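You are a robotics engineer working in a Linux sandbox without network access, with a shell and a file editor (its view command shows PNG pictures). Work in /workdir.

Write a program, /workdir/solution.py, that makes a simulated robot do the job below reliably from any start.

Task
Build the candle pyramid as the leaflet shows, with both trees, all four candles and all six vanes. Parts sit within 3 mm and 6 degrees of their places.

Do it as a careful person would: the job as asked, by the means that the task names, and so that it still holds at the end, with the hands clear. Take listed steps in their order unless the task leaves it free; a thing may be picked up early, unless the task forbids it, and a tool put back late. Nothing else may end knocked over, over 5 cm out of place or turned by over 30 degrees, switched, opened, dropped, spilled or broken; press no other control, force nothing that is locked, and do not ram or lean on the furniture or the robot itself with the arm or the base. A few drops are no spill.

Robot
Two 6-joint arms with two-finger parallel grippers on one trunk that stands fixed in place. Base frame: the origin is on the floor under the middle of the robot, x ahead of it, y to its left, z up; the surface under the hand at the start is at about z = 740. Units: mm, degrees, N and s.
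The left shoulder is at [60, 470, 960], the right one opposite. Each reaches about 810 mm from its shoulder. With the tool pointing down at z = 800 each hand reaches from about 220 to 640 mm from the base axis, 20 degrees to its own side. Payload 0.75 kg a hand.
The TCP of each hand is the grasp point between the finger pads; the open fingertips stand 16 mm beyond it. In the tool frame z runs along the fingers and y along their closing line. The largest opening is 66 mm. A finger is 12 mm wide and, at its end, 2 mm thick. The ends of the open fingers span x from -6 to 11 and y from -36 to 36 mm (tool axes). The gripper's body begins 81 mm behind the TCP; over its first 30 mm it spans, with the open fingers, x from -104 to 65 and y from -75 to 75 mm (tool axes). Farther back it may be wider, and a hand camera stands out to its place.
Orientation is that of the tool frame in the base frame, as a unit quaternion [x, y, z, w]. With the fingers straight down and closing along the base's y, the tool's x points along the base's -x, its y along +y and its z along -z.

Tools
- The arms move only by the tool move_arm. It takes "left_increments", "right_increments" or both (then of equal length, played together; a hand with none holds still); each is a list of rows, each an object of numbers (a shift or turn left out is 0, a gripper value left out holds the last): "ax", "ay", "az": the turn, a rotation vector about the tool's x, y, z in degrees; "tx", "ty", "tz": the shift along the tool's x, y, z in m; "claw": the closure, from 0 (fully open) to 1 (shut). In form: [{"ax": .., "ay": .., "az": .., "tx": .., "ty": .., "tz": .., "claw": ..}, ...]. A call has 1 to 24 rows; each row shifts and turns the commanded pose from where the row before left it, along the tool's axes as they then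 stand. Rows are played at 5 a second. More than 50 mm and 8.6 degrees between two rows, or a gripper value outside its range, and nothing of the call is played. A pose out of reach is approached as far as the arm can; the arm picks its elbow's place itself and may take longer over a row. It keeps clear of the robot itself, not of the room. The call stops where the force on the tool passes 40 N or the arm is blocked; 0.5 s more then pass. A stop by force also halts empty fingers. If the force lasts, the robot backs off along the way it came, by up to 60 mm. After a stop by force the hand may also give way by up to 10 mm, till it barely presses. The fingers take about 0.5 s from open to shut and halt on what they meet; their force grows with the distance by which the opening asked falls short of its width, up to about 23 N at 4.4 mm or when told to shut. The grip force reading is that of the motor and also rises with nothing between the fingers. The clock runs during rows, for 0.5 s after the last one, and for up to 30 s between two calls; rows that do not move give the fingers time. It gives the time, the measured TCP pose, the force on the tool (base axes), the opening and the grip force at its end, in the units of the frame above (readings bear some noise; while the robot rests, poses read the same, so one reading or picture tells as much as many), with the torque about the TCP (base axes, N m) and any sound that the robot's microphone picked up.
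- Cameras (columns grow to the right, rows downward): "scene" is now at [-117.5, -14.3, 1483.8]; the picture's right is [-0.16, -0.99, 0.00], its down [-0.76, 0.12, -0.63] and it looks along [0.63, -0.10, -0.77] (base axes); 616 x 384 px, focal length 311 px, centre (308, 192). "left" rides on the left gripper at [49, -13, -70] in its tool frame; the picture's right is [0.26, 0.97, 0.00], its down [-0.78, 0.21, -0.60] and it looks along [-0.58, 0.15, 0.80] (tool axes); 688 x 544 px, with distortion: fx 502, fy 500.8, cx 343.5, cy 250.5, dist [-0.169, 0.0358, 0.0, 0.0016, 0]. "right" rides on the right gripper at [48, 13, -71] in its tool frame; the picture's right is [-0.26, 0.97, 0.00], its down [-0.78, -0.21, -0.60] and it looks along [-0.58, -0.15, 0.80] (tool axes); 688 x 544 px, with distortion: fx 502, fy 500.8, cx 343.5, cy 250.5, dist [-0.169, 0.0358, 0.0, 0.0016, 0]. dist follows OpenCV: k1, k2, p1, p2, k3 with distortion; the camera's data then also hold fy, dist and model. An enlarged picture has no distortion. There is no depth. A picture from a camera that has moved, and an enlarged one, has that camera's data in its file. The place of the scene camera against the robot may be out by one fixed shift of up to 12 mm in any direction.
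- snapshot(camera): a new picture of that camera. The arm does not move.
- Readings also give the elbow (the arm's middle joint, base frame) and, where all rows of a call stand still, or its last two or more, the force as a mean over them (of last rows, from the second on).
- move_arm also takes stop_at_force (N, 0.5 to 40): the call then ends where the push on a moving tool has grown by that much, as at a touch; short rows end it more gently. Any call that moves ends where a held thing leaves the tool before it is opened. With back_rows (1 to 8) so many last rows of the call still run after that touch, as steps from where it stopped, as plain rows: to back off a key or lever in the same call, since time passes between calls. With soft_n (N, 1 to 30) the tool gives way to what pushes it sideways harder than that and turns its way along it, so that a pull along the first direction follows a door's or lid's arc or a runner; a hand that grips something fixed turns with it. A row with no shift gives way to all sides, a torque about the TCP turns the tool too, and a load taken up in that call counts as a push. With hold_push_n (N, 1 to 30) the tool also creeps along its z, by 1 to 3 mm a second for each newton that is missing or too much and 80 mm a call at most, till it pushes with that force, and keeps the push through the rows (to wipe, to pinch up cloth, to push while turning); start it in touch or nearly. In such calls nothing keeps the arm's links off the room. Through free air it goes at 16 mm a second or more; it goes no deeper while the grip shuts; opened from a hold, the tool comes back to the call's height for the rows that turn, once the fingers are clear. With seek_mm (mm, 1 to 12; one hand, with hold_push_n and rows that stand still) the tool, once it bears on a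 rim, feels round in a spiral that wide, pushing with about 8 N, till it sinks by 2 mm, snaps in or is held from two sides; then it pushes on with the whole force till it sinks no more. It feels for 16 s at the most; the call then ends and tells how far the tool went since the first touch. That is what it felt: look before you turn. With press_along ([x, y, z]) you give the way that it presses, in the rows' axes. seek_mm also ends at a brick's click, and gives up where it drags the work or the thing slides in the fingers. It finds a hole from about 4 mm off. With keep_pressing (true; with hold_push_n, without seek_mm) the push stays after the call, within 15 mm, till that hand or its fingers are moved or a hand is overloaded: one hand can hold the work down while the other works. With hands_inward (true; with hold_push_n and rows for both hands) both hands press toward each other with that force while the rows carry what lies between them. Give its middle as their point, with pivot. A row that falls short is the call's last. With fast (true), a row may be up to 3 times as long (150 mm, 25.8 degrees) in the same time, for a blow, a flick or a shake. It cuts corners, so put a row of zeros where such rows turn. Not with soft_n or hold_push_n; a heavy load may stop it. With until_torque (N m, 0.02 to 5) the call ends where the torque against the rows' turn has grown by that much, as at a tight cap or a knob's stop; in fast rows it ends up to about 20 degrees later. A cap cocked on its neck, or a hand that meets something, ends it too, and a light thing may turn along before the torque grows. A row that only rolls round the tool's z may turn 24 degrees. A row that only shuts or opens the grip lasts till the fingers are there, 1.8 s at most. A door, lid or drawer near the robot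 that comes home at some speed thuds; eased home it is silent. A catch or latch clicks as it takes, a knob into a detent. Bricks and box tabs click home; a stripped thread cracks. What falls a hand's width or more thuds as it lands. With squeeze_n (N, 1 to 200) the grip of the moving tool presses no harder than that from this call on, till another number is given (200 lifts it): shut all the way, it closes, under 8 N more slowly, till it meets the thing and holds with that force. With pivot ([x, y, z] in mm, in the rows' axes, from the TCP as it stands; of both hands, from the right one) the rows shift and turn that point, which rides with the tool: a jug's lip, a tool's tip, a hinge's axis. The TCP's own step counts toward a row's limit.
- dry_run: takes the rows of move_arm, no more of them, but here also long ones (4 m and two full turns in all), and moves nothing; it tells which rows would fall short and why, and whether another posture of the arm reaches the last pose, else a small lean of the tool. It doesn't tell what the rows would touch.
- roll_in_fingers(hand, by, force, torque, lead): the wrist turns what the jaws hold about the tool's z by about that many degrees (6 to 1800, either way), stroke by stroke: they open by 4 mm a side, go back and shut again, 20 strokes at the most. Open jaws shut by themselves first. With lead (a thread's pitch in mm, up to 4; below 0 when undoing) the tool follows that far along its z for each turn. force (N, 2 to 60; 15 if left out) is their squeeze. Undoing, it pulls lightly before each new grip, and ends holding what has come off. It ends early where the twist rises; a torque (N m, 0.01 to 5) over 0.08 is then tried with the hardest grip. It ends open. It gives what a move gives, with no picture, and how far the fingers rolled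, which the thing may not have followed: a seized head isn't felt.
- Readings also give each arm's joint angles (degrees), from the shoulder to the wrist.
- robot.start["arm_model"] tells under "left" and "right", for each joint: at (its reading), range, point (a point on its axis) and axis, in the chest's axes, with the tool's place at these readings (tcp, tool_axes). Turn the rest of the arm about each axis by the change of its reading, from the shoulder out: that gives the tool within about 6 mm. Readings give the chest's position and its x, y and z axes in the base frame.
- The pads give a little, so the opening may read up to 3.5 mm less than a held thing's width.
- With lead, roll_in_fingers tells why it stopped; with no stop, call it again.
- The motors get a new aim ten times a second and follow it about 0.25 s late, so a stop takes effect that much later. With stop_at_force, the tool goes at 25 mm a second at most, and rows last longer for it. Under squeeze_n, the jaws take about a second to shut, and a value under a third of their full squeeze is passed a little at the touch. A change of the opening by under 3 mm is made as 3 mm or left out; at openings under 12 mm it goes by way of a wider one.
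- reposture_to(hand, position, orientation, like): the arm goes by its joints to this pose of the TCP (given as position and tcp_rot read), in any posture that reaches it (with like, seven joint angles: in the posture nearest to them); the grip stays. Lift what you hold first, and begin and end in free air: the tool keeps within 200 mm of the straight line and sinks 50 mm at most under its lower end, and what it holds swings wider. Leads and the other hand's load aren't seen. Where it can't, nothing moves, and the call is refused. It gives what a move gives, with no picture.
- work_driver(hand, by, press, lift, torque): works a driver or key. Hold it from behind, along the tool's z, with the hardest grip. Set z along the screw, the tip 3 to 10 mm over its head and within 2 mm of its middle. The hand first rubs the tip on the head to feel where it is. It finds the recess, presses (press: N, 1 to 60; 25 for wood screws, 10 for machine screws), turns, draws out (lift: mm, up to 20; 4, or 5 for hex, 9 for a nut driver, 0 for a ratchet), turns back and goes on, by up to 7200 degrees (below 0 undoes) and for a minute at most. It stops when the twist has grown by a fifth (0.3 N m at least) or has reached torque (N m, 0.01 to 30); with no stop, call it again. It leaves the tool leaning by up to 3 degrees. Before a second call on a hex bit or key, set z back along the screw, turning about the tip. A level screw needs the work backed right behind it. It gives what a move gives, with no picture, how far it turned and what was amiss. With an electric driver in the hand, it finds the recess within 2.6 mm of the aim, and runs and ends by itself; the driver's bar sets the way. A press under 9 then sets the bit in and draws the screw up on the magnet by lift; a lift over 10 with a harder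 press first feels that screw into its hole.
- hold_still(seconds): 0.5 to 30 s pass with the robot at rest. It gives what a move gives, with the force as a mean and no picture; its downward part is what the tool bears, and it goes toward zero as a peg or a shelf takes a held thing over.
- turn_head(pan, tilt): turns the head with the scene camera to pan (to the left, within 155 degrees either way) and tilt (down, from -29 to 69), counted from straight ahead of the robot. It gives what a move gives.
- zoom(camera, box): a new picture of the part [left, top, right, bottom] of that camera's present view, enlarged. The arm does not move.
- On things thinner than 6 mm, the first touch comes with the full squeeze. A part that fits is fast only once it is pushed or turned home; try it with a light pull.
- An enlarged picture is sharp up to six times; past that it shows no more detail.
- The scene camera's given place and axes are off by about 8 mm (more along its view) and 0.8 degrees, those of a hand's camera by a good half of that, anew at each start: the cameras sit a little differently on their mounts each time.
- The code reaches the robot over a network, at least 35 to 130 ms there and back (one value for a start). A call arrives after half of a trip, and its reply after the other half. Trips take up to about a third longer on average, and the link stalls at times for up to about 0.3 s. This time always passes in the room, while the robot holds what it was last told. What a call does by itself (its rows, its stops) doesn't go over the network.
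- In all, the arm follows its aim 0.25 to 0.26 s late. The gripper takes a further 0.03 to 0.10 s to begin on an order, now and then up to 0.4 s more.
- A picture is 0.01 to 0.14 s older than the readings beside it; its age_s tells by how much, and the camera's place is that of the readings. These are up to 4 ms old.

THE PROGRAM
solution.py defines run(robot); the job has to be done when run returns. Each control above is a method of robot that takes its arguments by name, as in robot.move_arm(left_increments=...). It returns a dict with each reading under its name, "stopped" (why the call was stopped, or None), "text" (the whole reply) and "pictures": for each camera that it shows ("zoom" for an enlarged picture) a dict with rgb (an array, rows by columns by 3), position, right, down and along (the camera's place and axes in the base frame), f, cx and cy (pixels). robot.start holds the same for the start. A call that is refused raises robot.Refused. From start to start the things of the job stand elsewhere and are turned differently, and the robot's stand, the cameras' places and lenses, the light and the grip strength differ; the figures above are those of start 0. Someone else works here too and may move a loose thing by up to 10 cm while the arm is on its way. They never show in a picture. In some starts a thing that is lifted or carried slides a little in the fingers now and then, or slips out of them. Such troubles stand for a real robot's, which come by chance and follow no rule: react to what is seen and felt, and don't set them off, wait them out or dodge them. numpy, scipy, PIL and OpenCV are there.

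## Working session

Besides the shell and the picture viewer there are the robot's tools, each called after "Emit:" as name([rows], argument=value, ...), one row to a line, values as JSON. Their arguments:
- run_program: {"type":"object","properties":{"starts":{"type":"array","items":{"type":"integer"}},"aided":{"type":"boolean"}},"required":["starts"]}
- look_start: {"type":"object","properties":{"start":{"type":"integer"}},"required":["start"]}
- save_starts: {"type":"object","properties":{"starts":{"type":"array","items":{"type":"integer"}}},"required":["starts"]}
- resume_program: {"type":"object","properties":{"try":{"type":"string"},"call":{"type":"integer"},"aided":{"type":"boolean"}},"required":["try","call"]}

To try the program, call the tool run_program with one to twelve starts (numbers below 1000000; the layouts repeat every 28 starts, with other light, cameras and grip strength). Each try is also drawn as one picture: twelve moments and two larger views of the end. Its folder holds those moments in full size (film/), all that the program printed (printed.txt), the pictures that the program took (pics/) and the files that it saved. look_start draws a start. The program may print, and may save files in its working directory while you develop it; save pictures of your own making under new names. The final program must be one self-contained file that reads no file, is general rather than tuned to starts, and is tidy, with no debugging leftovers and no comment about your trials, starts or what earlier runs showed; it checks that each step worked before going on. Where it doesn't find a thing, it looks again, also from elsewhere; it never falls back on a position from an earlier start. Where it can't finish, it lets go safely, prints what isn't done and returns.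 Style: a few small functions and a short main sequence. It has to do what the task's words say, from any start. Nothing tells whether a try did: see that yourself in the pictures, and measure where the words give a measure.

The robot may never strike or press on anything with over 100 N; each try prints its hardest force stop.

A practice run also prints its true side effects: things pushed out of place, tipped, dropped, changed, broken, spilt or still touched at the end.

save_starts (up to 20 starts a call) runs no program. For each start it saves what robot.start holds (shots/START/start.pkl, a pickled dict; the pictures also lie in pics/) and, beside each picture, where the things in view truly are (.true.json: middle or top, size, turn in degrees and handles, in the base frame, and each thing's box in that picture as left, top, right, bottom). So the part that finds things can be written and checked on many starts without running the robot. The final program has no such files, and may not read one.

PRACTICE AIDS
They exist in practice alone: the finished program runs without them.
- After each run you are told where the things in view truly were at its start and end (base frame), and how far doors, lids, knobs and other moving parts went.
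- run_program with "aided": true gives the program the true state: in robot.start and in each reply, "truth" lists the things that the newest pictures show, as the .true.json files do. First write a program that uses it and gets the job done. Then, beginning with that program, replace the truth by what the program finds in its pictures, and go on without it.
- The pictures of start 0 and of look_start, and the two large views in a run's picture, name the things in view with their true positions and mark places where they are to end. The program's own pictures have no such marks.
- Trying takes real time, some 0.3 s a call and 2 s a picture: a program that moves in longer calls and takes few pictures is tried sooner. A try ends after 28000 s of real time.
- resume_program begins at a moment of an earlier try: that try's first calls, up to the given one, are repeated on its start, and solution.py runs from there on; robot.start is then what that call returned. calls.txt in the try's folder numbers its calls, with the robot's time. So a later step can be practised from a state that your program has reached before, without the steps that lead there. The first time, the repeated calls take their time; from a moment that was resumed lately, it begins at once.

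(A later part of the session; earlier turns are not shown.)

View /workdir/pics/a.png

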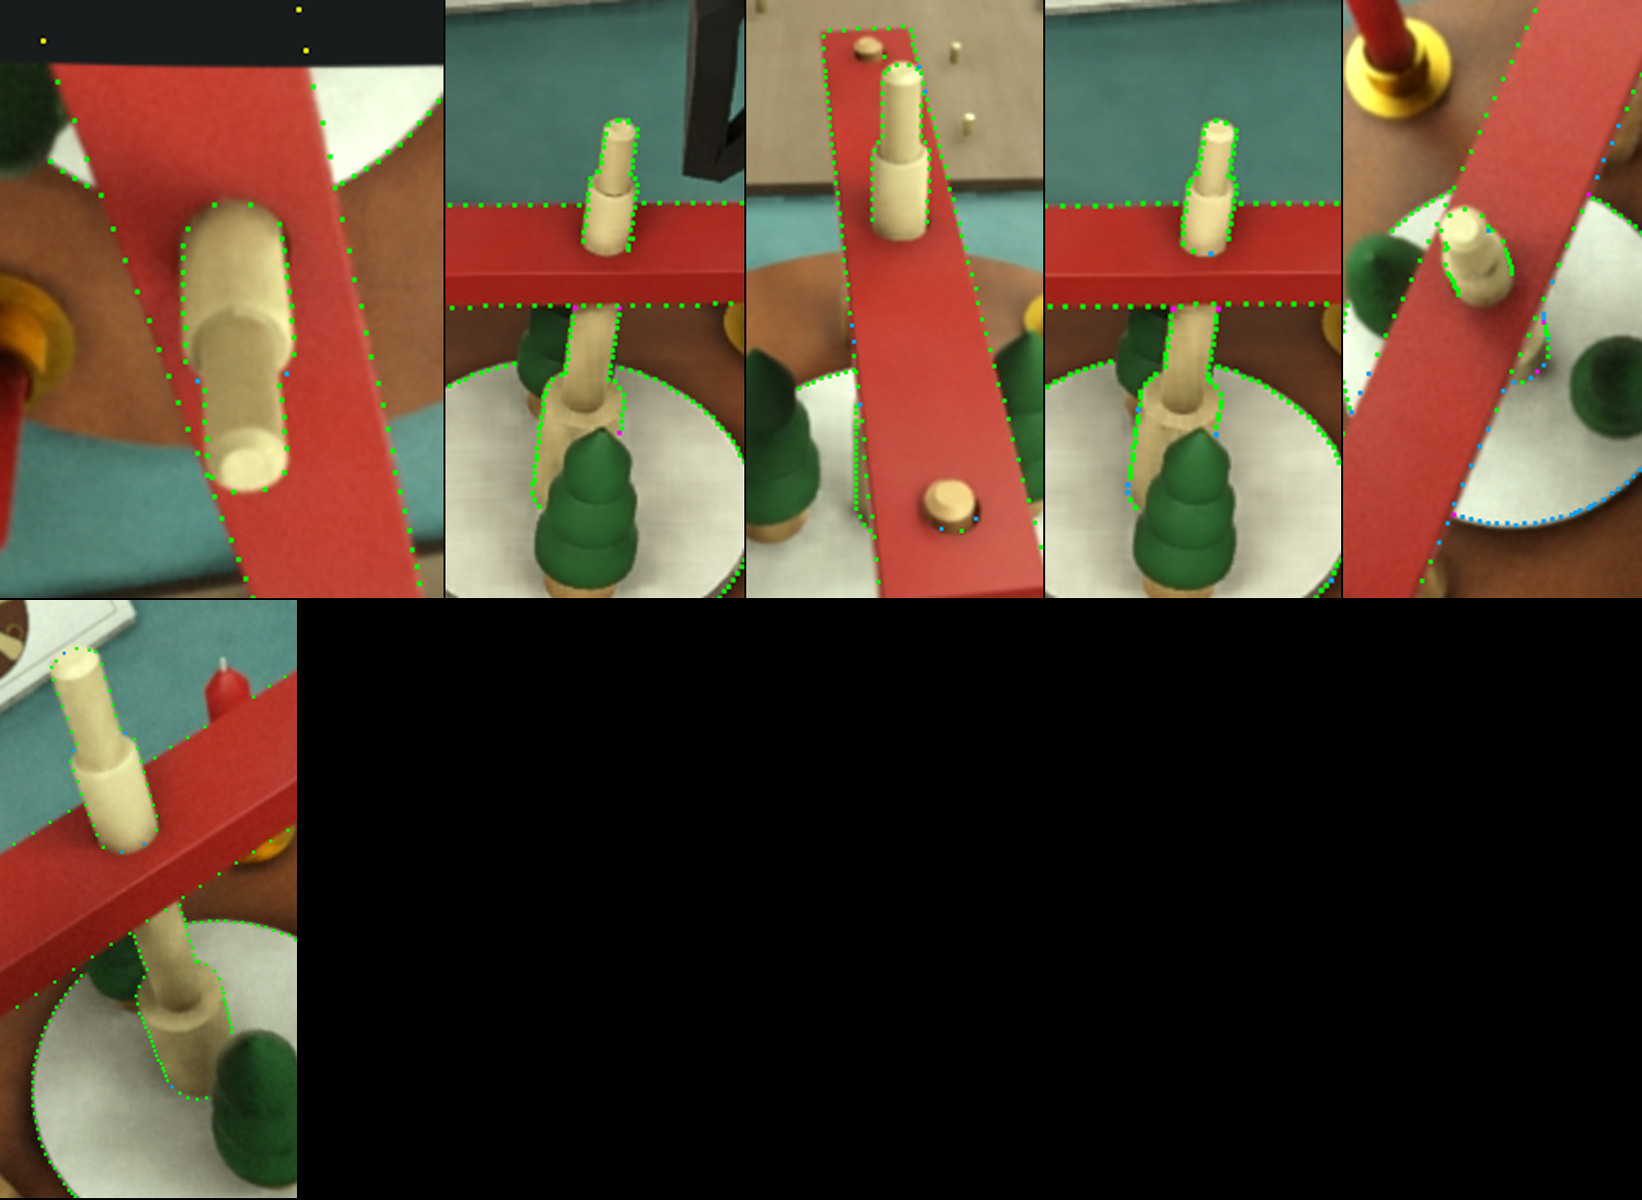

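```bash
cd /workdir; wc -l src/*; cat build.sh; cat src/a_base.py src/b_shape.py src/c_parts.py
```

```text
   104 src/a_base.py
   216 src/b_shape.py
    99 src/c_parts.py
   365 src/d_vision.py
    54 src/e_kin.py
   246 src/f_arm.py
    92 src/g_route.py
   213 src/h_world.py
    99 src/i_find.py
   246 src/j_plan.py
   210 src/k_look.py
   136 src/l_hands.py
   159 src/m_main.py
  2239 total
#!/bin/bash
# build.sh MODS [tail.py] : dev build; "build.sh final" : the deliverable
cd /workdir
if [ "$1" = final ]; then cat src/*.py | grep -v "#D$" > solution.py; else cat src/[$1]_*.py dev/rec.py $2 > solution.py; echo "run=recorded(run)" >> solution.py; fi
python -c "import ast;ast.parse(open('solution.py').read())" && wc -l solution.py
"""Builds the candle pyramid with two arms, guided by fitting models of the parts to camera pictures.

Lengths are in mm and angles in degrees. A pose is a 4 x 4 matrix in the robot's base frame.
"""
import functools
import itertools

import cv2
import numpy as np
from scipy.linalg import block_diag
from scipy.spatial import ConvexHull, cKDTree
from scipy.spatial.transform import Rotation

TABLE = 740.0
UP = np.array([0.0, 0.0, 1.0])


class Trouble(Exception):
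    """A step did not go as planned."""


SETBACKS = Trouble, ValueError, IndexError


def best(entries):
    return max(entries, key=lambda entry: entry[0])


def cheapest(entries):
    return min(entries, key=lambda entry: entry[0], default=(np.inf,))


# ---------------------------------------------------------------- poses

def unit(v):
    return v / np.maximum(np.linalg.norm(v, axis=-1, keepdims=True), 1e-12)


def shift(x=0.0, y=0.0, z=0.0):
    pose = np.tile(np.eye(4), (*np.broadcast(x, y, z).shape, 1, 1))
    pose[..., 0, 3], pose[..., 1, 3], pose[..., 2, 3] = x, y, z
    return pose


def turn(axis, angle):
    i, j = {"x": (1, 2), "y": (2, 0), "z": (0, 1)}[axis]
    c, s = np.cos(np.radians(angle)), np.sin(np.radians(angle))
    pose = np.tile(np.eye(4), (*np.shape(c), 1, 1))
    pose[..., i, i], pose[..., i, j], pose[..., j, i], pose[..., j, j] = c, -s, s, c
    return pose


def chain(*choices):
    """Every product of one pose out of each choice, as a stack."""
    poses = np.eye(4)[None]
    for choice in choices:
        poses = (poses[:, None] @ np.reshape(choice, (-1, 4, 4))).reshape(-1, 4, 4)
    return poses


def inverse(pose):
    out = pose.copy()
    out[..., :3, :3] = np.swapaxes(pose[..., :3, :3], -1, -2)
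    out[..., :3, 3:] = -out[..., :3, :3] @ pose[..., :3, 3:]
    return out


def carry(pose, points):
    """Points taken along by a pose, or by each of a stack of poses."""
    place = pose[:3, 3] if pose.ndim == 2 else pose[..., None, :3, 3]
    return np.asarray(points, float) @ np.swapaxes(pose[..., :3, :3], -1, -2) + place


def nudged(pose, step):
    """The pose shifted by step[:3] and turned about its own origin by step[3:], both in outer axes."""
    out = pose.copy()
    out[:3, :3] = Rotation.from_rotvec(step[3:], degrees=True).as_matrix() @ pose[:3, :3]
    out[:3, 3] += step[:3]
    return out


def offset(pose, origin):
    """The step that nudges origin into pose."""
    spin = Rotation.from_matrix(pose[:3, :3] @ origin[:3, :3].T).as_rotvec(degrees=True)
    return np.r_[pose[:3, 3] - origin[:3, 3], spin]


def lever(arm):
    """Turns a nudge about one point into the same nudge about a point that lies so far from it."""
    matrix = np.eye(6)
    matrix[:3, 3:] = np.radians(np.cross(np.eye(3), arm)).T
    return matrix


def angle_between(a, b):
    return np.degrees(np.arccos(np.clip(np.sum(unit(a) * unit(b), axis=-1), -1, 1)))


def heading(v):
    return np.degrees(np.arctan2(v[1], v[0]))


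def wrapped(angle, period=360.0):
    return (angle + period / 2) % period - period / 2


# ---------------------------------------------------------------- solids

MATERIALS = "table board base pale wood white red green brass wall robot hole".split()
FLOOR, BOARD, BASE, PALE, WOOD, WHITE, RED, GREEN, BRASS, WALL, ROBOT, HOLE = range(len(MATERIALS))


class Lathe:
    """A solid of revolution; its profile of (radius, height) runs from the foot outward and up."""

    def __init__(self, material, profile, at=(0.0, 0.0)):
        self.material, self.at = material, np.array([*at, 0.0])
        self.profile = np.array(profile, float)
        self.low, self.high = self.profile[:-1], self.profile[1:]
        self.normals = unit(self.high - self.low)[:, ::-1] * [1, -1]
        ring = np.radians(np.arange(0, 360, 15))
        self.corners = np.vstack([self.place(np.tile(p, (len(ring), 1)), ring) for p in self.profile])

    def place(self, profile, angle):
        return np.c_[profile[:, 0] * np.cos(angle), profile[:, 0] * np.sin(angle), profile[:, 1]] + self.at

    def hit(self, eye, rays):
        """How far each ray goes before it meets the solid."""
        eye = eye - self.at
        (r0, z0), (r1, z1) = self.low.T, self.high.T
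        flat = np.abs(z1 - z0) < 1e-6
        slope = (r1 - r0) / np.where(flat, np.inf, z1 - z0)
        dx, dy, dz = rays.T[:, :, None]
        r = r0 + slope * (eye[2] - z0)
        a = dx * dx + dy * dy - (slope * dz) ** 2
        b = dx * eye[0] + dy * eye[1] - r * slope * dz
        with np.errstate(all="ignore"):
            root = np.sqrt(b * b - a * (eye[0] ** 2 + eye[1] ** 2 - r * r))
            side = np.stack([(-b - root) / a, (-b + root) / a])
            on_side = ~flat & ((eye[2] + side * dz - z0) * (eye[2] + side * dz - z1) <= 0) & (side > 0)
            face = (z0 - eye[2]) / dz
            reach = np.hypot(eye[0] + face * dx, eye[1] + face * dy)
            on_face = flat & ((reach - r0) * (reach - r1) <= 0) & (face > 0)
        return np.minimum(np.where(on_side, side, np.inf).min((0, 2)), np.where(on_face, face, np.inf).min(1))

    def distance(self, points):
        """How far points lie outside of the solid; below zero inside."""
        points = points - self.at
        from_low = np.c_[np.hypot(points[:, 0], points[:, 1]), points[:, 2]][:, None] - self.low
        span = self.high - self.low
        share = np.clip(np.sum(from_low * span, 2) / np.sum(span * span, 1), 0, 1)
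        with np.errstate(all="ignore"):
            level = from_low[..., 1] / span[:, 1]
            walls = np.sum((level >= 0) & (level < 1) & (level * span[:, 0] > from_low[..., 0]), 1)
        return np.linalg.norm(from_low - share[..., None] * span, axis=2).min(1) * np.where(walls % 2, -1, 1)

    def edges(self, eye, spacing):
        """Points on the outline seen from eye, with their tangents and outward normals."""
        eye, found = eye - self.at, []
        away, towards = max(np.hypot(*eye[:2]), 1e-6), np.arctan2(eye[1], eye[0])

        def add(profile, angle, along, normal):
            c, s, one = np.cos(angle), np.sin(angle), np.ones(len(angle))
            tangent = np.c_[-s, c, 0 * c] if along is None else np.c_[along[0] * c, along[0] * s, along[1] * one]
            found.append(np.c_[self.place(profile, angle), tangent, normal[0] * c, normal[0] * s, normal[1] * one])

        for low, high, normal in zip(self.low, self.high, self.normals):
            count = int(np.linalg.norm(high - low) / spacing + 0.6)
            grazing = (normal @ low - normal[1] * eye[2]) / (normal[0] * away) if abs(normal[0]) > 1e-6 else 2
            if count and abs(grazing) < 1:
                line = low + np.outer((np.arange(count) + 0.5) / count, high - low)
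                for side in (-1, 1):
                    add(line, np.full(count, towards + side * np.arccos(grazing)), unit(high - low), normal)
        before, after = self.normals[[0, *range(len(self.low))]], self.normals[[*range(len(self.low)), -1]]
        before[0], after[-1] = (0, -1), (0, 1)
        for point, one, two in zip(self.profile, before, after):
            if point[0] > 0.3 and one[0] * two[1] - one[1] * two[0] > 0.05:
                count = max(8, int(2 * np.pi * point[0] / spacing))
                angle = towards + (np.arange(count) + 0.5) * 2 * np.pi / count
                sight = np.c_[away * np.cos(angle - towards) - point[0], np.full(count, eye[2] - point[1])]
                angle = angle[(sight @ one) * (sight @ two) < 0]
                add(np.tile(point, (len(angle), 1)), angle, None, unit(one + two))
        return np.vstack(found) if found else np.zeros((0, 9))


class Block:
    """The convex solid around some points."""

    def __init__(self, material, points):
        hull = ConvexHull(points)
        self.material, self.corners = material, hull.points[hull.vertices]
        self.planes = np.unique(hull.equations.round(5), axis=0)
        ridges = []
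        for i, (corners, others) in enumerate(zip(hull.simplices, hull.neighbors)):
            for k, j in enumerate(others):
                one, two = hull.equations[i, :3], hull.equations[j, :3]
                if i < j and one @ two < 0.9999:
                    ridges.append([*hull.points[np.delete(corners, k)], one, two])
        self.ridges = np.array(ridges)

    def hit(self, eye, rays):
        rate = rays @ self.planes[:, :3].T
        with np.errstate(all="ignore"):
            cross = -(self.planes[:, :3] @ eye + self.planes[:, 3]) / rate
        enter, leave = np.where(rate < 0, cross, -np.inf).max(1), np.where(rate >= 0, cross, np.inf).min(1)
        return np.where((enter < leave) & (enter > 0), enter, np.inf)

    def distance(self, points):
        beyond = np.maximum(self.corners.min(0) - points, points - self.corners.max(0))
        depth = (points @ self.planes[:, :3].T + self.planes[:, 3]).max(1)
        return np.where(depth > 0, np.maximum(depth, np.linalg.norm(np.maximum(beyond, 0), axis=1)), depth)

    def edges(self, eye, spacing):
        start, end, one, two = self.ridges.transpose(1, 0, 2)
        outline = np.sum(one * (eye - start), 1) * np.sum(two * (eye - start), 1) < 0
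        counts = (np.linalg.norm(end - start, axis=1) / spacing + 0.6).astype(int) * outline
        ridge = np.repeat(np.arange(len(counts)), counts)
        share = (np.arange(len(ridge)) - np.repeat(np.cumsum(counts) - counts, counts) + 0.5) / counts[ridge]
        span = (end - start)[ridge]
        return np.c_[start[ridge] + share[:, None] * span, unit(span), unit(one + two)[ridge]]


def box(material, xs, ys, zs, pose=np.eye(4)):
    return Block(material, carry(pose, list(itertools.product(xs, ys, zs))))


class Frame:
    """Something with a pose, which may ride on another frame."""

    def __init__(self, pose, parent=None):
        self.local, self.parent = pose, parent

    @property
    def pose(self):
        return self.local if self.parent is None else self.parent.pose @ self.local

    @pose.setter
    def pose(self, pose):
        self.local = pose if self.parent is None else inverse(self.parent.pose) @ pose

    @property
    def position(self):
        return self.pose[:3, 3]

    def ride_on(self, parent):
        pose, self.parent = self.pose, parent
        self.pose = pose

    def rides_on(self, frame):
        return frame is self or (self.parent is not None and self.parent.rides_on(frame))


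class Body(Frame):
    """A frame with a shape."""

    def __init__(self, name, solids, pose, parent=None):
        super().__init__(pose, parent)
        self.name, self.solids, self.seat, self.sure, self.views = name, solids, None, False, []
        self.corners = np.vstack([solid.corners for solid in solids])
        self.middle = (self.corners.min(0) + self.corners.max(0)) / 2
        self.radius = np.linalg.norm(self.corners - self.middle, axis=1).max() + 1

    @property
    def centre(self):
        return carry(self.pose, self.middle)

    def distance(self, points, limits):
        """How far points lie from the body, where that is under their limits."""
        points, found = carry(inverse(self.pose), points), np.full(len(points), np.inf)
        for solid in (solid for solid in self.solids if solid.material != HOLE):
            close = np.arange(len(points))
            for k in (2, 0, 1):
                a, b = solid.corners[:, k].min(), solid.corners[:, k].max()
                close = close[np.abs(points[close, k] - (a + b) / 2) < (b - a) / 2 + limits[close]]
            found[close] = np.minimum(found[close], solid.distance(points[close]))
        return found


def gaps(bodies, poses, balls, limit=15.0, floor=TABLE):
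    """For balls (x, y, z, radius) at each pose, the room between them and the bodies or the floor, up to the limit."""
    centres = carry(poses, balls[..., :3])
    radii = np.broadcast_to(balls[..., 3], centres.shape[:-1])
    points, reach = np.ascontiguousarray(centres.reshape(-1, 3).T), limit + radii.ravel()
    room, low, high = points[2] - floor, points - reach, points + reach
    least, most = low.min(1, initial=np.inf), high.max(1, initial=-np.inf)
    for body in bodies:
        corners = carry(body.pose, body.corners)
        a, b = corners.min(0), corners.max(0)
        if np.all((least < b) & (most > a)):
            near = np.flatnonzero((low[2] < b[2]) & (low[1] < b[1]) & (high[1] > a[1]) & (low[0] < b[0]) & (high[0] > a[0]))
            room[near] = np.minimum(room[near], body.distance(points[:, near].T, reach[near]))
    return np.minimum((room.reshape(radii.shape) - radii).min(-1), limit)


def screened(bodies, points, eyes):
    """Whether bodies stand in the lines of sight to some points."""
    line = points[..., None, :] + unit(eyes - points)[..., None, :] * np.arange(32, 230, 14)[:, None]
    return gaps(bodies, np.eye(4), np.insert(line, 3, 8.0, -1), 5, -np.inf) < 0


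def inset(region, points):
    """How far points lie inside of a level region, given by the lines round it."""
    return -np.max(points[..., :2] @ region[:, :2].T + region[:, 2], -1)


def cast(bodies, eye, rays):
    """What unit rays meet first: the distance, the material and the solid's number (100 a body)."""
    with np.errstate(all="ignore"):
        depth = np.where(rays[:, 2] < 0, (TABLE - eye[2]) / rays[:, 2], 1e5)
    material, number = np.full(len(rays), FLOOR), np.full(len(rays), -1)
    for i, body in enumerate(bodies):
        back = inverse(body.pose)
        origin, turned = carry(back, eye), rays @ back[:3, :3].T
        towards = body.middle - origin
        near = np.flatnonzero(towards @ towards - np.maximum(turned @ towards, 0) ** 2 < body.radius ** 2)
        for k, solid in enumerate(body.solids if len(near) else ()):
            reach = solid.hit(origin, turned[near])
            first = reach < depth[near]
            depth[near[first]], material[near[first]], number[near[first]] = reach[first], solid.material, 100 * i + k
    return depth, material, number


# ---------------------------------------------------------------- the things of the job

# For each material: its mean tone, the spread of that, and how its two colour ratios change with brightness.
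COLOURS = [
    (FLOOR, (4.35, -0.41, -0.10), (0.38, 0.055, 0.035), (-0.03, 0.0)),
    (BOARD, (4.12, 0.15, -0.345), (0.30, 0.042, 0.035), (0.0, 0.0)),
    (BASE, (4.05, 0.46, -0.54), (0.30, 0.055, 0.05), (0.0, 0.0)),
    (PALE, (4.80, 0.085, -0.41), (0.25, 0.04, 0.038), (-0.08, 0.17)),
    (WOOD, (4.45, 0.23, -0.58), (0.32, 0.045, 0.042), (-0.05, 0.12)),
    (WHITE, (5.0, -0.03, -0.14), (0.28, 0.035, 0.04), (0.0, 0.05)),
    (RED, (3.8, 1.33, -0.24), (0.36, 0.24, 0.07), (-0.2, 0.0)),
    (GREEN, (3.62, -0.71, -0.69), (0.30, 0.08, 0.08), (-0.1, -0.05)),
    (GREEN, (3.1, -0.37, -0.45), (0.5, 0.08, 0.07), (0.0, 0.0)),
    (BRASS, (3.7, 0.45, -1.3), (0.42, 0.17, 0.2), (-0.15, 0.1)),
    (WALL, (5.0, -0.03, -0.03), (0.3, 0.04, 0.04), (0.0, 0.0)),
    (ROBOT, (3.1, -0.04, -0.04), (0.42, 0.09, 0.08), (0.0, 0.0)),
]

CUPS = [(70.75 * a, 70.75 * b) for a in (1, -1) for b in (1, -1)]
DOWELS = [(75.0, 0.0), (-75.0, 0.0)]
PEGS = [(34.0, 0.0), (-34.0, 0.0)]
SLOTS = turn("z", np.arange(0, 360, 60)) @ shift(18.7, 0, 25)
CANDLE_HOLDERS = [(x, 0.0) for x in (-99, -33, 33, 99)]
POST_HOLDERS = [(26.0, 170.0), (74.0, 170.0)]
SHAFT_HOLDER = (122.0, 170.0)
VANE_STANDS = [(x, y) for x in (-85, 0, 85) for y in (0, 162)]

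# Sections through a finger: the tool's z, the span along x, and the span outward from the grip.
FINGER = np.array([(-73, -20, 20, 6, 30), (-50, -27, 27, 6, 27), (-24, -16.5, 17, 3, 21), (15.5, 1, 6, 0, 2)])


def rod(material, radius, low, high, at=(0.0, 0.0)):
    return Lathe(material, [(0, low), (radius, low), (radius, high), (0, high)], at)


def finger(side):
    return [Block(ROBOT, [(x, side * y, z) for z, *spans in FINGER for x in spans[:2] for y in spans[2:]])]


def vane():
    """The origin lies under the shank, in the middle of the tenon."""
    bend = [(93.1 + 12 * np.cos(a), 10.5 + 12 * np.sin(a)) for a in np.radians(np.linspace(100.5, 0, 6))]
    blade = [(x, side * y, z) for x, y in [(30.4, 11), *bend] for side in (1, -1) for z in (1.35, -1.35)]
    tenon = [(side * x, y, z) for x, z in ((7, 0), (7, -18), (5, -20)) for side in (1, -1) for y in (2, -2)]
    return [box(PALE, (-5.5, 32), (-5.9, 5.9), (0, 13.2)), Block(PALE, tenon),
            Block(PALE, carry(shift(z=6.6) @ turn("x", 28), blade))]


SHAPES = {
    "base": [Lathe(BASE, [(0, 0), (124.7, 0), (124.7, 11.6), (122.9, 15), (121, 18), (0, 18)]), rod(BRASS, 11.8, 18, 21),
             Lathe(WALL, [(0, 18), (3, 18), (3, 38.5), (2.2, 39.3), (0, 39.3)]),
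             *(Lathe(PALE, [(0, 18), (4, 18), (4, 34.6), (3, 35.6), (0, 35.6)], at) for at in DOWELS),
             *(Lathe(BRASS, [(0, 18), (16.8, 18), (16.8, 21), (10.5, 21), (10.5, 35.6), (9, 35.6), (7.5, 34), (7.5, 21),
                             (0, 21)], at) for at in CUPS)],
    "rack": [box(BOARD, (-133.9, 145.8), (-29.7, 292.8), (0, 8)), rod(BOARD, 9.5, 8, 28, SHAFT_HOLDER),
             *(rod(BOARD, 10.5, 8, 22, at) for at in CANDLE_HOLDERS),
             *(rod(PALE, 2.5, 8, 18, (x, 68)) for x in (-99, -33)),
             *(box(BOARD, (x - 5, x + 5), (238, 288), (8, 20)) for x in (-38, 52))],
    "tray": [box(BOARD, (-128.4, 128.4), (-29.7, 292.8), (0, 8)),
             *(box(BOARD, (-8, 8), (-13, 13), (8, 30), shift(*at)) for at in VANE_STANDS)],
    "leaflet": [Block(WHITE, [(x, y, z) for x in (-212, 212) for y, z in ((0, 0), (150, 262), (300, 0))])],
    "turntable": [rod(WHITE, 52, 0, 6), rod(PALE, 11, 6, 46), *(rod(PALE, 3, 6, 18, at) for at in PEGS)],
    "tree": [rod(WOOD, 10, 0, 14),
             Lathe(GREEN, [(0, 14), (14, 14), (14, 22), (10.5, 28), (12, 28), (12, 36), (8, 42), (9, 42), (9, 51),
                           (0.8, 64), (0, 64)])],
    "post": [Lathe(WOOD, [(0, 0), (9.7, 0), (9.7, 21), (7.2, 25.7), (9.3, 30.3), (7.2, 35.6), (9.1, 52.6), (7.1, 69.4),
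                          (9.7, 75.6), (9.7, 100), (4, 100), (4, 114.8), (2.8, 116), (0, 116)])],
    "candle": [Lathe(RED, [(0, 0), (6.9, 0), (6.9, 62), (2.2, 69), (0, 70)])],
    "beam": [box(RED, (-90, 90), (-12.8, 12.8), (0, 12)),
             *(rod(HOLE, r, z - 0.03, z + 0.03, (x, 0)) for x, r in ((-75, 4.2), (0, 6.2), (75, 4.2)) for z in (0, 12))],
    "shaft": [Lathe(PALE, [(0, 0), (4, 0), (4, 18), (6, 18), (6, 103.5), (4, 103.5), (4, 122), (3, 123), (0, 123)])],
    "hub": [Lathe(WOOD, [(0, 0), (29, 0), (29, 24), (28, 25), (0, 25)]),
            Lathe(RED, [(0, 25), (8.9, 25), (8.9, 43.7), (6.2, 48.3), (0, 51)]),
            *(box(HOLE, (-7.6, 7.6), (-3.3, 3.3), (-0.03, 0.03), slot) for slot in SLOTS)],
    "vane": vane(),
    "palm": [box(ROBOT, (-20, 20), (-75, 75), (-99, -73)), box(ROBOT, (-40, 24), (-28, 28), (-200, -86)),
             Block(ROBOT, [(x, y, z) for x, z in ((-40, -115), (-40, -133), (-75, -136), (-115, -116), (-104, -95))
                           for y in (-25, 25)])],
    "trunk": [box(ROBOT, (-200, 180), (-600, 600), (TABLE, 835)),
              *(rod(ROBOT, 95, 835, 1000, (60, y)) for y in (470, -470))],
    "upper arm": [box(ROBOT, (-30, 80), (-40, 40), (0, 330))],
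    "forearm": [box(ROBOT, (-30, 30), (-36, 36), (-20, 320))],
    "left finger": finger(1),
    "right finger": finger(-1),
}

# The leaflet's steps: the part, what carries it, its seats on that, and how deep it sinks into them.
STEPS = {
    "turntable": ("base", [shift(z=21) @ turn("z", 90)], 18.3),
    "tree": ("turntable", [shift(*at, 6) for at in PEGS], 12),
    "post": ("base", [shift(*at, 18) for at in DOWELS], 17.6),
    "candle": ("base", [shift(*at, 21) for at in CUPS], 14.6),
    "beam": ("base", [shift(z=118)], 16),
    "shaft": ("turntable", [shift(z=28)], 81),
    "hub": ("shaft", [shift(z=103.5)], 19.5),
    "vane": ("hub", SLOTS, 20),
}
```

```bash
cd /workdir; cat src/f_arm.py src/g_route.py
```

```text
# ---------------------------------------------------------------- arms

WIDEST, GIVE = 66.0, 4.5


def gripper_bodies(opening, parent=None):
    return [Body("palm", SHAPES["palm"], np.eye(4), parent),
            Body("finger", SHAPES["left finger"], shift(y=opening / 2), parent),
            Body("finger", SHAPES["right finger"], shift(y=-opening / 2), parent)]


class Stance(Frame):
    """A hand as it stood at one reading, with its camera and its gripper."""

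    def __init__(self, arm, joints, opening):
        super().__init__(np.eye(4))
        self.arm, self.joints, self.drift = arm, joints, arm.stance.drift if arm.stance else np.zeros(6)
        self.camera = Frame(arm.mount, self)
        self.gripper = gripper_bodies(opening, self)
        poses = arm.true.links(joints + arm.errors)
        self.bodies = self.gripper + [Body("link", SHAPES["upper arm"], poses[1]), Body("link", SHAPES["forearm"], poses[2])]
        self.update()

    def update(self):
        self.local = nudged(self.arm.true.tool(self.joints + self.arm.errors), self.drift)
        self.camera.local = self.arm.mount


class Friction:
    """Learns how far each joint trails its command.

    The lag is a sum of an unknown offset of the commanded pose, a sag under the arm's weight, half of
    the friction's band against the way that the joint moves, and a rest that changes with the posture.
    """
    NOISE = np.array([0.06, 0.09, 0.16, 0.17, 0.15, 0.18])

    def __init__(self, linkage, joints):
        self.linkage, self.anchor = linkage, linkage.tool(joints)[:3, 3]
        self.state = np.r_[np.zeros(6), np.ones(7), np.zeros(6)]
        self.doubt = np.diag(np.r_[3, 3, 10, 1, 1, 0.4, 0.1, np.full(6, 0.15), self.NOISE / 2] ** 2)

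    def terms(self, q, ways):
        poses = self.linkage.links(q)
        masses = [poses[2][:3, 3], poses[3][:3, 3], carry(poses[6], [-15, 0, -110]), poses[6][:3, 3]]
        elbow, wrist, hand, tool = (self.linkage.jacobian(q, point) for point in masses)
        weight = elbow[2] * [0, 0.033, 0, 0, 0, 0] + wrist[2] * [0, 0.116, 0.116, 0, 0, 0] + 0.163 * hand[2]
        band = np.abs(weight) * [0, 0.3, 0.15, 0, 0, 0] + [0.14, 0.05, 0.18, 0.16, 0.2, 0.15]
        return np.c_[np.linalg.solve(tool, lever(masses[3] - self.anchor)), weight * [0, 0.48, 0.26, 1.74, 1.14, 0],
                     np.diag(ways * band), np.eye(6)]

    def lag(self, q, ways):
        return self.terms(q, ways) @ self.state

    def learn(self, q, ways, lag, travel):
        fading = np.exp(-0.03 - travel / 20)
        self.state[-6:] *= fading
        self.doubt[-6:] *= fading
        self.doubt[:, -6:] *= fading
        self.doubt[-6:, -6:] += np.diag((1 - fading ** 2) * (0.7 * self.NOISE) ** 2)
        for terms, seen, noise, way in zip(self.terms(q, ways), lag, self.NOISE, ways):
            surprise, variance = seen - terms @ self.state, terms @ self.doubt @ terms + noise ** 2
            gain = abs(way) * self.doubt @ terms / max(variance, surprise ** 2 / 4)
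            self.state += gain * surprise
            self.doubt -= np.outer(gain, terms @ self.doubt)


class Arm:
    """Knows where its hand truly is, and leads it there against the friction in the joints."""

    def __init__(self, robot, side, reply, shot):
        self.robot, self.side = robot, side
        self.load = self.stance = self.other = None
        self.nominal, self.true, self.errors = Linkage(side), Linkage(side), np.zeros(6)
        self.mount = inverse(self.nominal.tool(self.nominal.read(reply))) @ camera_pose(shot)
        self.rest = self.nominal.joints_for(shift(280, -540 * SIDES[side], 1100) @ turn("y", 180))
        self.note(reply)
        self.start_afresh()

    def start_afresh(self):
        """Takes the present pose for the commanded one, which the robot does not tell."""
        self.command, self.friction = self.stance.joints, Friction(self.nominal, self.stance.joints)

    @property
    def pose(self):
        return self.stance.pose

    @property
    def joints(self):
        return self.stance.joints + self.errors

    def note(self, reply):
        self.opening, self.force = reply[self.side + "_opening"], np.array(reply[self.side + "_contact_force"])
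        self.stance = Stance(self, self.nominal.read(reply), self.opening)
        if self.load is not None:
            self.load.parent = self.stance

    def joints_at(self, poses):
        """The true joint angles that put the hand at poses near its present one."""
        spin = Rotation.from_rotvec(-self.stance.drift[3:], degrees=True).as_matrix()
        poses = np.array(poses)
        poses[..., :3, :3], poses[..., :3, 3] = spin @ poses[..., :3, :3], poses[..., :3, 3] - self.stance.drift[:3]
        return self.true.joints_for(poses)

    def rows_to(self, command, stride, ease=False):
        way = np.linspace(self.command, command, 7)
        poses = self.nominal.tool(way)
        steps = np.array([offset(b, a) for a, b in zip(poses, poses[1:])])
        count = int(6 * max(np.linalg.norm(steps[:, :3], axis=1).max() / stride,
                            np.linalg.norm(steps[:, 3:], axis=1).max() / 7.5, np.abs(way[1] - way[0]).max() / 11)) + 1
        shares = np.r_[np.arange(count), [count - 0.45, count - 0.15] if ease and count > 1 else [], count] / count
        poses, self.command = self.nominal.tool(way[0] + shares[:, None] * (command - way[0])), command
        steps = [offset(inverse(a) @ b, np.eye(4)) / [1000, 1000, 1000, 1, 1, 1] for a, b in zip(poses, poses[1:])]
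        return [dict(zip(("tx", "ty", "tz", "ax", "ay", "az"), step.tolist())) for step in steps]

    def play(self, rows):
        for first in range(0, len(rows), 24):
            reply = self.robot.move_arm(**{self.side + "_increments": rows[first:first + 24]})
            self.note(reply)
            self.other.note(reply)
            if reply["stopped"]:
                self.start_afresh()
                raise Trouble(f"the {self.side} arm was stopped: {reply['stopped']}")

    def follow(self, path, free=True, stride=42.0):
        """Goes through joint angles. In free air it learns how the joints trail."""
        if not np.isfinite(path).all():
            raise Trouble(f"the {self.side} arm cannot reach there")
        rows, start = [], self.stance.joints
        last, path = start, np.array(path) - self.errors
        for k, joints in enumerate(path):
            ways = np.sign(joints - last) * (np.abs(joints - last) > (0.025, 0.025, 0.04, 0.1, 0.1, 0.1))
            rows += self.rows_to(joints + self.friction.lag(joints, ways), stride, k == len(path) - 1)
            last = np.where(ways, joints, last)
        self.play(rows + [{}, {}])
        if free:
            now = self.stance.joints
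            self.friction.learn(now, ways, self.command - now, np.abs(now - start).max())

    def line(self, goal, stride=8.0, free=True):
        """Goes straight to a pose near by."""
        step = offset(goal, self.pose)
        count = int(max(np.linalg.norm(step[:3]) / stride, np.linalg.norm(step[3:]) / 4)) + 1
        self.follow(self.joints_at([nudged(self.pose, step * (k + 1) / count) for k in range(count)]), free)

    def miss(self, goal, point=(0, 0, 0)):
        """The nudge about a point of the hand that is still wanting."""
        return offset(goal @ shift(*point), self.pose @ shift(*point))

    def settle(self, goal, point=(0, 0, 0), slack=(1.0, 1.0, 1.2), free=True):
        """Goes to a pose near by, and again if a point of the hand misses its place by more than the slack."""
        for _ in range(4):
            self.line(goal, free=free)
            if np.linalg.norm(self.miss(goal, point)[:3] / slack) < 1:
                break

    def feed(self, goal, way, point=(0, 0, 0), beyond=0.0):
        """Steps along a way to a goal, or presses a little beyond it; gives how far short of the goal it stays.

        Where the hand or its load is held up, it keeps pressing lightly and works back toward the line.
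        """
        aim = short = self.miss(goal, point)[:3] @ way
        aside, stalls = np.zeros(3), 0
        for step in (3, 2.5, 2.5, *[4] * 40):
            aim, before = max(aim - step, short - GIVE, -beyond), short
            self.line(shift(*aside - way * aim) @ goal, free=False)
            miss = self.miss(goal, point)[:3]
            short = miss @ way
            print(f"      feed aim {aim:.1f} miss {self.miss(goal, point).round(1)} F {self.force}")  #D
            stalls = stalls + 1 if before - short < 0.7 and short - aim > 1.5 else 0
            aside = aside + 0.8 * (miss - way * short) if short - aim > 1.8 else aside / 2
            if stalls > 3 or (aim == -beyond and short < 1.4):
                break
        return short

    def has_lost_load(self):
        return self.load is not None and self.opening < min(self.held_opening - 1.0, 1.5)

    def check_load(self):
        if self.has_lost_load():
            raise Trouble(f"the {self.load.name} has slipped out of the fingers")

    def open_to(self, opening):
        self.play([{"claw": float(np.clip(1 - opening / WIDEST, 0, 1))}])


class Calibration:
    """The errors of an arm's joint readings, its camera's mount and its shoulder, as the unknown of a fit."""
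    covariance = block_diag(2.5 ** 2 * np.eye(6), spread(3.5, 0.5), spread(3.5, [0.3, 0.3, 0.01]))

    def __init__(self, arm):
        self.arm, self.home, self.stances = arm, arm.mount, {}

    def add(self, stance, camera, doubt):
        """Takes in where the camera was found to be at one more stance."""
        self.stances[stance] = camera, np.diag(doubt ** -2.0)
        for _ in range(3):
            normal = np.linalg.inv(self.covariance)
            push = -normal @ self.strain()
            for each, (seen, weight) in self.stances.items():
                each.update()
                slopes = self.effect(each)
                normal += slopes.T @ weight @ slopes
                push += slopes.T @ weight @ offset(seen, each.camera.pose)
            self.move(np.linalg.solve(normal, push))

    def effect(self, stance):
        """The nudge of the camera at a stance for a unit of each error."""
        eye, axes, linkage = stance.camera.position, stance.pose[:3, :3], self.arm.true
        return np.c_[linkage.jacobian(stance.joints + self.arm.errors, eye), block_diag(axes, axes),
                     lever(eye - linkage.shoulder[:3, 3])]

    def strain(self):
        arm = self.arm
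        return np.r_[arm.errors, offset(arm.mount, self.home), offset(arm.true.shoulder, arm.nominal.shoulder)]

    def slopes(self, outline):
        stance = outline.picture.camera.parent
        if stance not in self.stances:
            return np.zeros((len(outline.points), len(self.covariance)))
        return outline.gradient(stance.camera) @ self.effect(stance)

    def move(self, step):
        arm = self.arm
        arm.errors, arm.mount = arm.errors + step[:6], nudged(arm.mount, step[6:12])
        arm.true.shoulder = nudged(arm.true.shoulder, step[12:])
        for stance in {*self.stances, arm.stance}:
            stance.update()


class Drift:
    """What is left of the error of one stance, as the unknown of a fit."""

    def __init__(self, stance, covariance):
        self.stance, self.covariance = stance, covariance

    def strain(self):
        return self.stance.drift

    def slopes(self, outline):
        return outline.gradient(self.stance)

    def move(self, step):
        self.stance.drift = self.stance.drift + step
        self.stance.update()


# ---------------------------------------------------------------- moving without touching

def finger_balls():
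    """Balls (x, y, z, radius) that fill a finger."""
    balls, z = [], 14.5
    while z > -70:
        left, right, inner, outer = (np.interp(z, FINGER[:, 0], column) for column in FINGER[:, 1:].T)
        radius = (outer - inner) / 2
        count = int((right - left - 2 * radius) / max(1.4 * radius, 3)) + 2
        balls += [(x, inner + radius, z, radius) for x in np.linspace(left + radius, right - radius, count)]
        z -= max(1.1 * radius, 3)
    return np.array(balls)


FINGER_BALLS = finger_balls()
PALM_BALLS = np.array([*((x, y, -86, 18) for x in (-8, 8) for y in np.linspace(-63, 63, 7)),
                       *((x, y, -83, 15) for x in (32, 52) for y in (-13, 13)),
                       (-12, 0, -110, 36), (0, 0, -150, 39), (0, 0, -195, 40), (-60, 0, -120, 31), (-90, 0, -114, 31)])
HAND_BALLS = np.vstack([FINGER_BALLS, FINGER_BALLS * [1, -1, 1, 1], PALM_BALLS])
SPREADING = np.outer(np.repeat([0.5, -0.5, 0], [len(FINGER_BALLS), len(FINGER_BALLS), len(PALM_BALLS)]), [0, 1, 0, 0])
FOREARM_BALLS = np.array([(0, 0, z, 44) for z in range(60, 281, 44)])


def hand_balls(opening):
    return HAND_BALLS + np.multiply.outer(opening, SPREADING)


def body_balls(body, pose):
    """Small balls that cover a body at a pose."""
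    axes = [np.linspace(a, b, int((b - a) / 7) + 2) for a, b in zip(body.corners.min(0) + 2, body.corners.max(0) - 2)]
    points = np.stack(np.meshgrid(*axes), -1).reshape(-1, 3)
    points = points[np.min([solid.distance(points) for solid in body.solids], 0) < 2]
    return np.c_[carry(pose, points), np.full(len(points), 2.5)]


def burden(arm, wider=0.0):
    """Balls that cover a hand and what it holds."""
    load = [] if arm.load is None else [body_balls(arm.load, arm.load.local)]
    return np.vstack([hand_balls(arm.opening + wider), *load])


def room_at(arm, joints, balls, obstacles, limit=15.0):
    """The free room round the balls of a hand and its forearm, for each set of joint angles."""
    poses = arm.true.links(joints)
    return np.minimum(gaps(obstacles, poses[-1], balls, limit), gaps(obstacles, poses[2], FOREARM_BALLS, limit))


def awkwardness(joints):
    """Grows from zero as joints come near the ends of their ranges; endless beyond them."""
    spare = np.minimum(joints - LOWEST_JOINTS, HIGHEST_JOINTS - joints)
    cost = np.sum(np.maximum(1 - spare / [20, 8, 22, 70, 22, 50], 0) ** 2, -1)
    return np.where(np.all(spare > 0, -1), cost, np.inf)


def ways_round(start, goal):
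    """Paths in joint angles: the straight one, then ever higher and more crooked ones."""
    yield [goal]
    rise, chance = np.array([0, -1.0, 0, 0, 0, 0]), np.random.default_rng(0)
    for lift in (5, 10, 17, 25, 35):
        yield [(start + goal) / 2 + lift * rise, goal]
        yield [start + lift * rise, goal]
        yield [goal + lift * rise, goal]
        yield [start + lift * rise, goal + lift * rise, goal]
    for wide in np.linspace(5, 30, 60):
        yield [*(q + 20 * rise + wide * chance.normal(size=6) * [0.5, 0.5, 0.7, 1, 1, 1] for q in (start, goal)), goal]


def route(arm, start, goal, balls, obstacles, margin):
    """A path that keeps the margin from all obstacles, except as far as its ends are nearer to them."""
    ends = room_at(arm, np.array([start, goal]), balls, obstacles, margin)
    for path in ways_round(start, goal):
        if len(path) > 1 and not np.isfinite(awkwardness(np.array(path[:-1]))).all():
            continue
        steps = np.vstack([np.linspace(a, b, int(np.abs(b - a) @ [10, 10, 8, 4, 4, 2] / 14) + 2)
                           for a, b in zip([start, *path], path)])
        tips = arm.true.tool(steps)[:, :3, 3]
        needed = np.minimum(*(end - 2 + 0.3 * np.linalg.norm(tips - tip, axis=1) for end, tip in zip(ends, tips[[0, -1]])))
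        needed = np.minimum(needed, margin - 0.1)
        if all(np.all(room_at(arm, steps[k::4], balls, obstacles, margin) >= needed[k::4]) for k in range(min(4, len(steps)))):
            return path
    raise Trouble(f"there is no free way for the {arm.side} arm")


def viewpoints(arm, point, distance, obstacles, margin):
    """Joint angles with free room round them from which the hand's camera looks at a point."""
    cameras = chain(shift(*point), turn("z", np.arange(0, 360, 24)), turn("y", 180 - np.array([8, 22, 36, 50, 64])),
                    turn("z", np.arange(0, 360, 30)), turn("x", 4) @ shift(z=-distance))
    joints = arm.true.joints_for(cameras @ inverse(arm.mount))
    joints = joints[awkwardness(joints) < 0.25]
    return joints[room_at(arm, joints, hand_balls(WIDEST), obstacles, margin) >= margin] if len(joints) else joints
```

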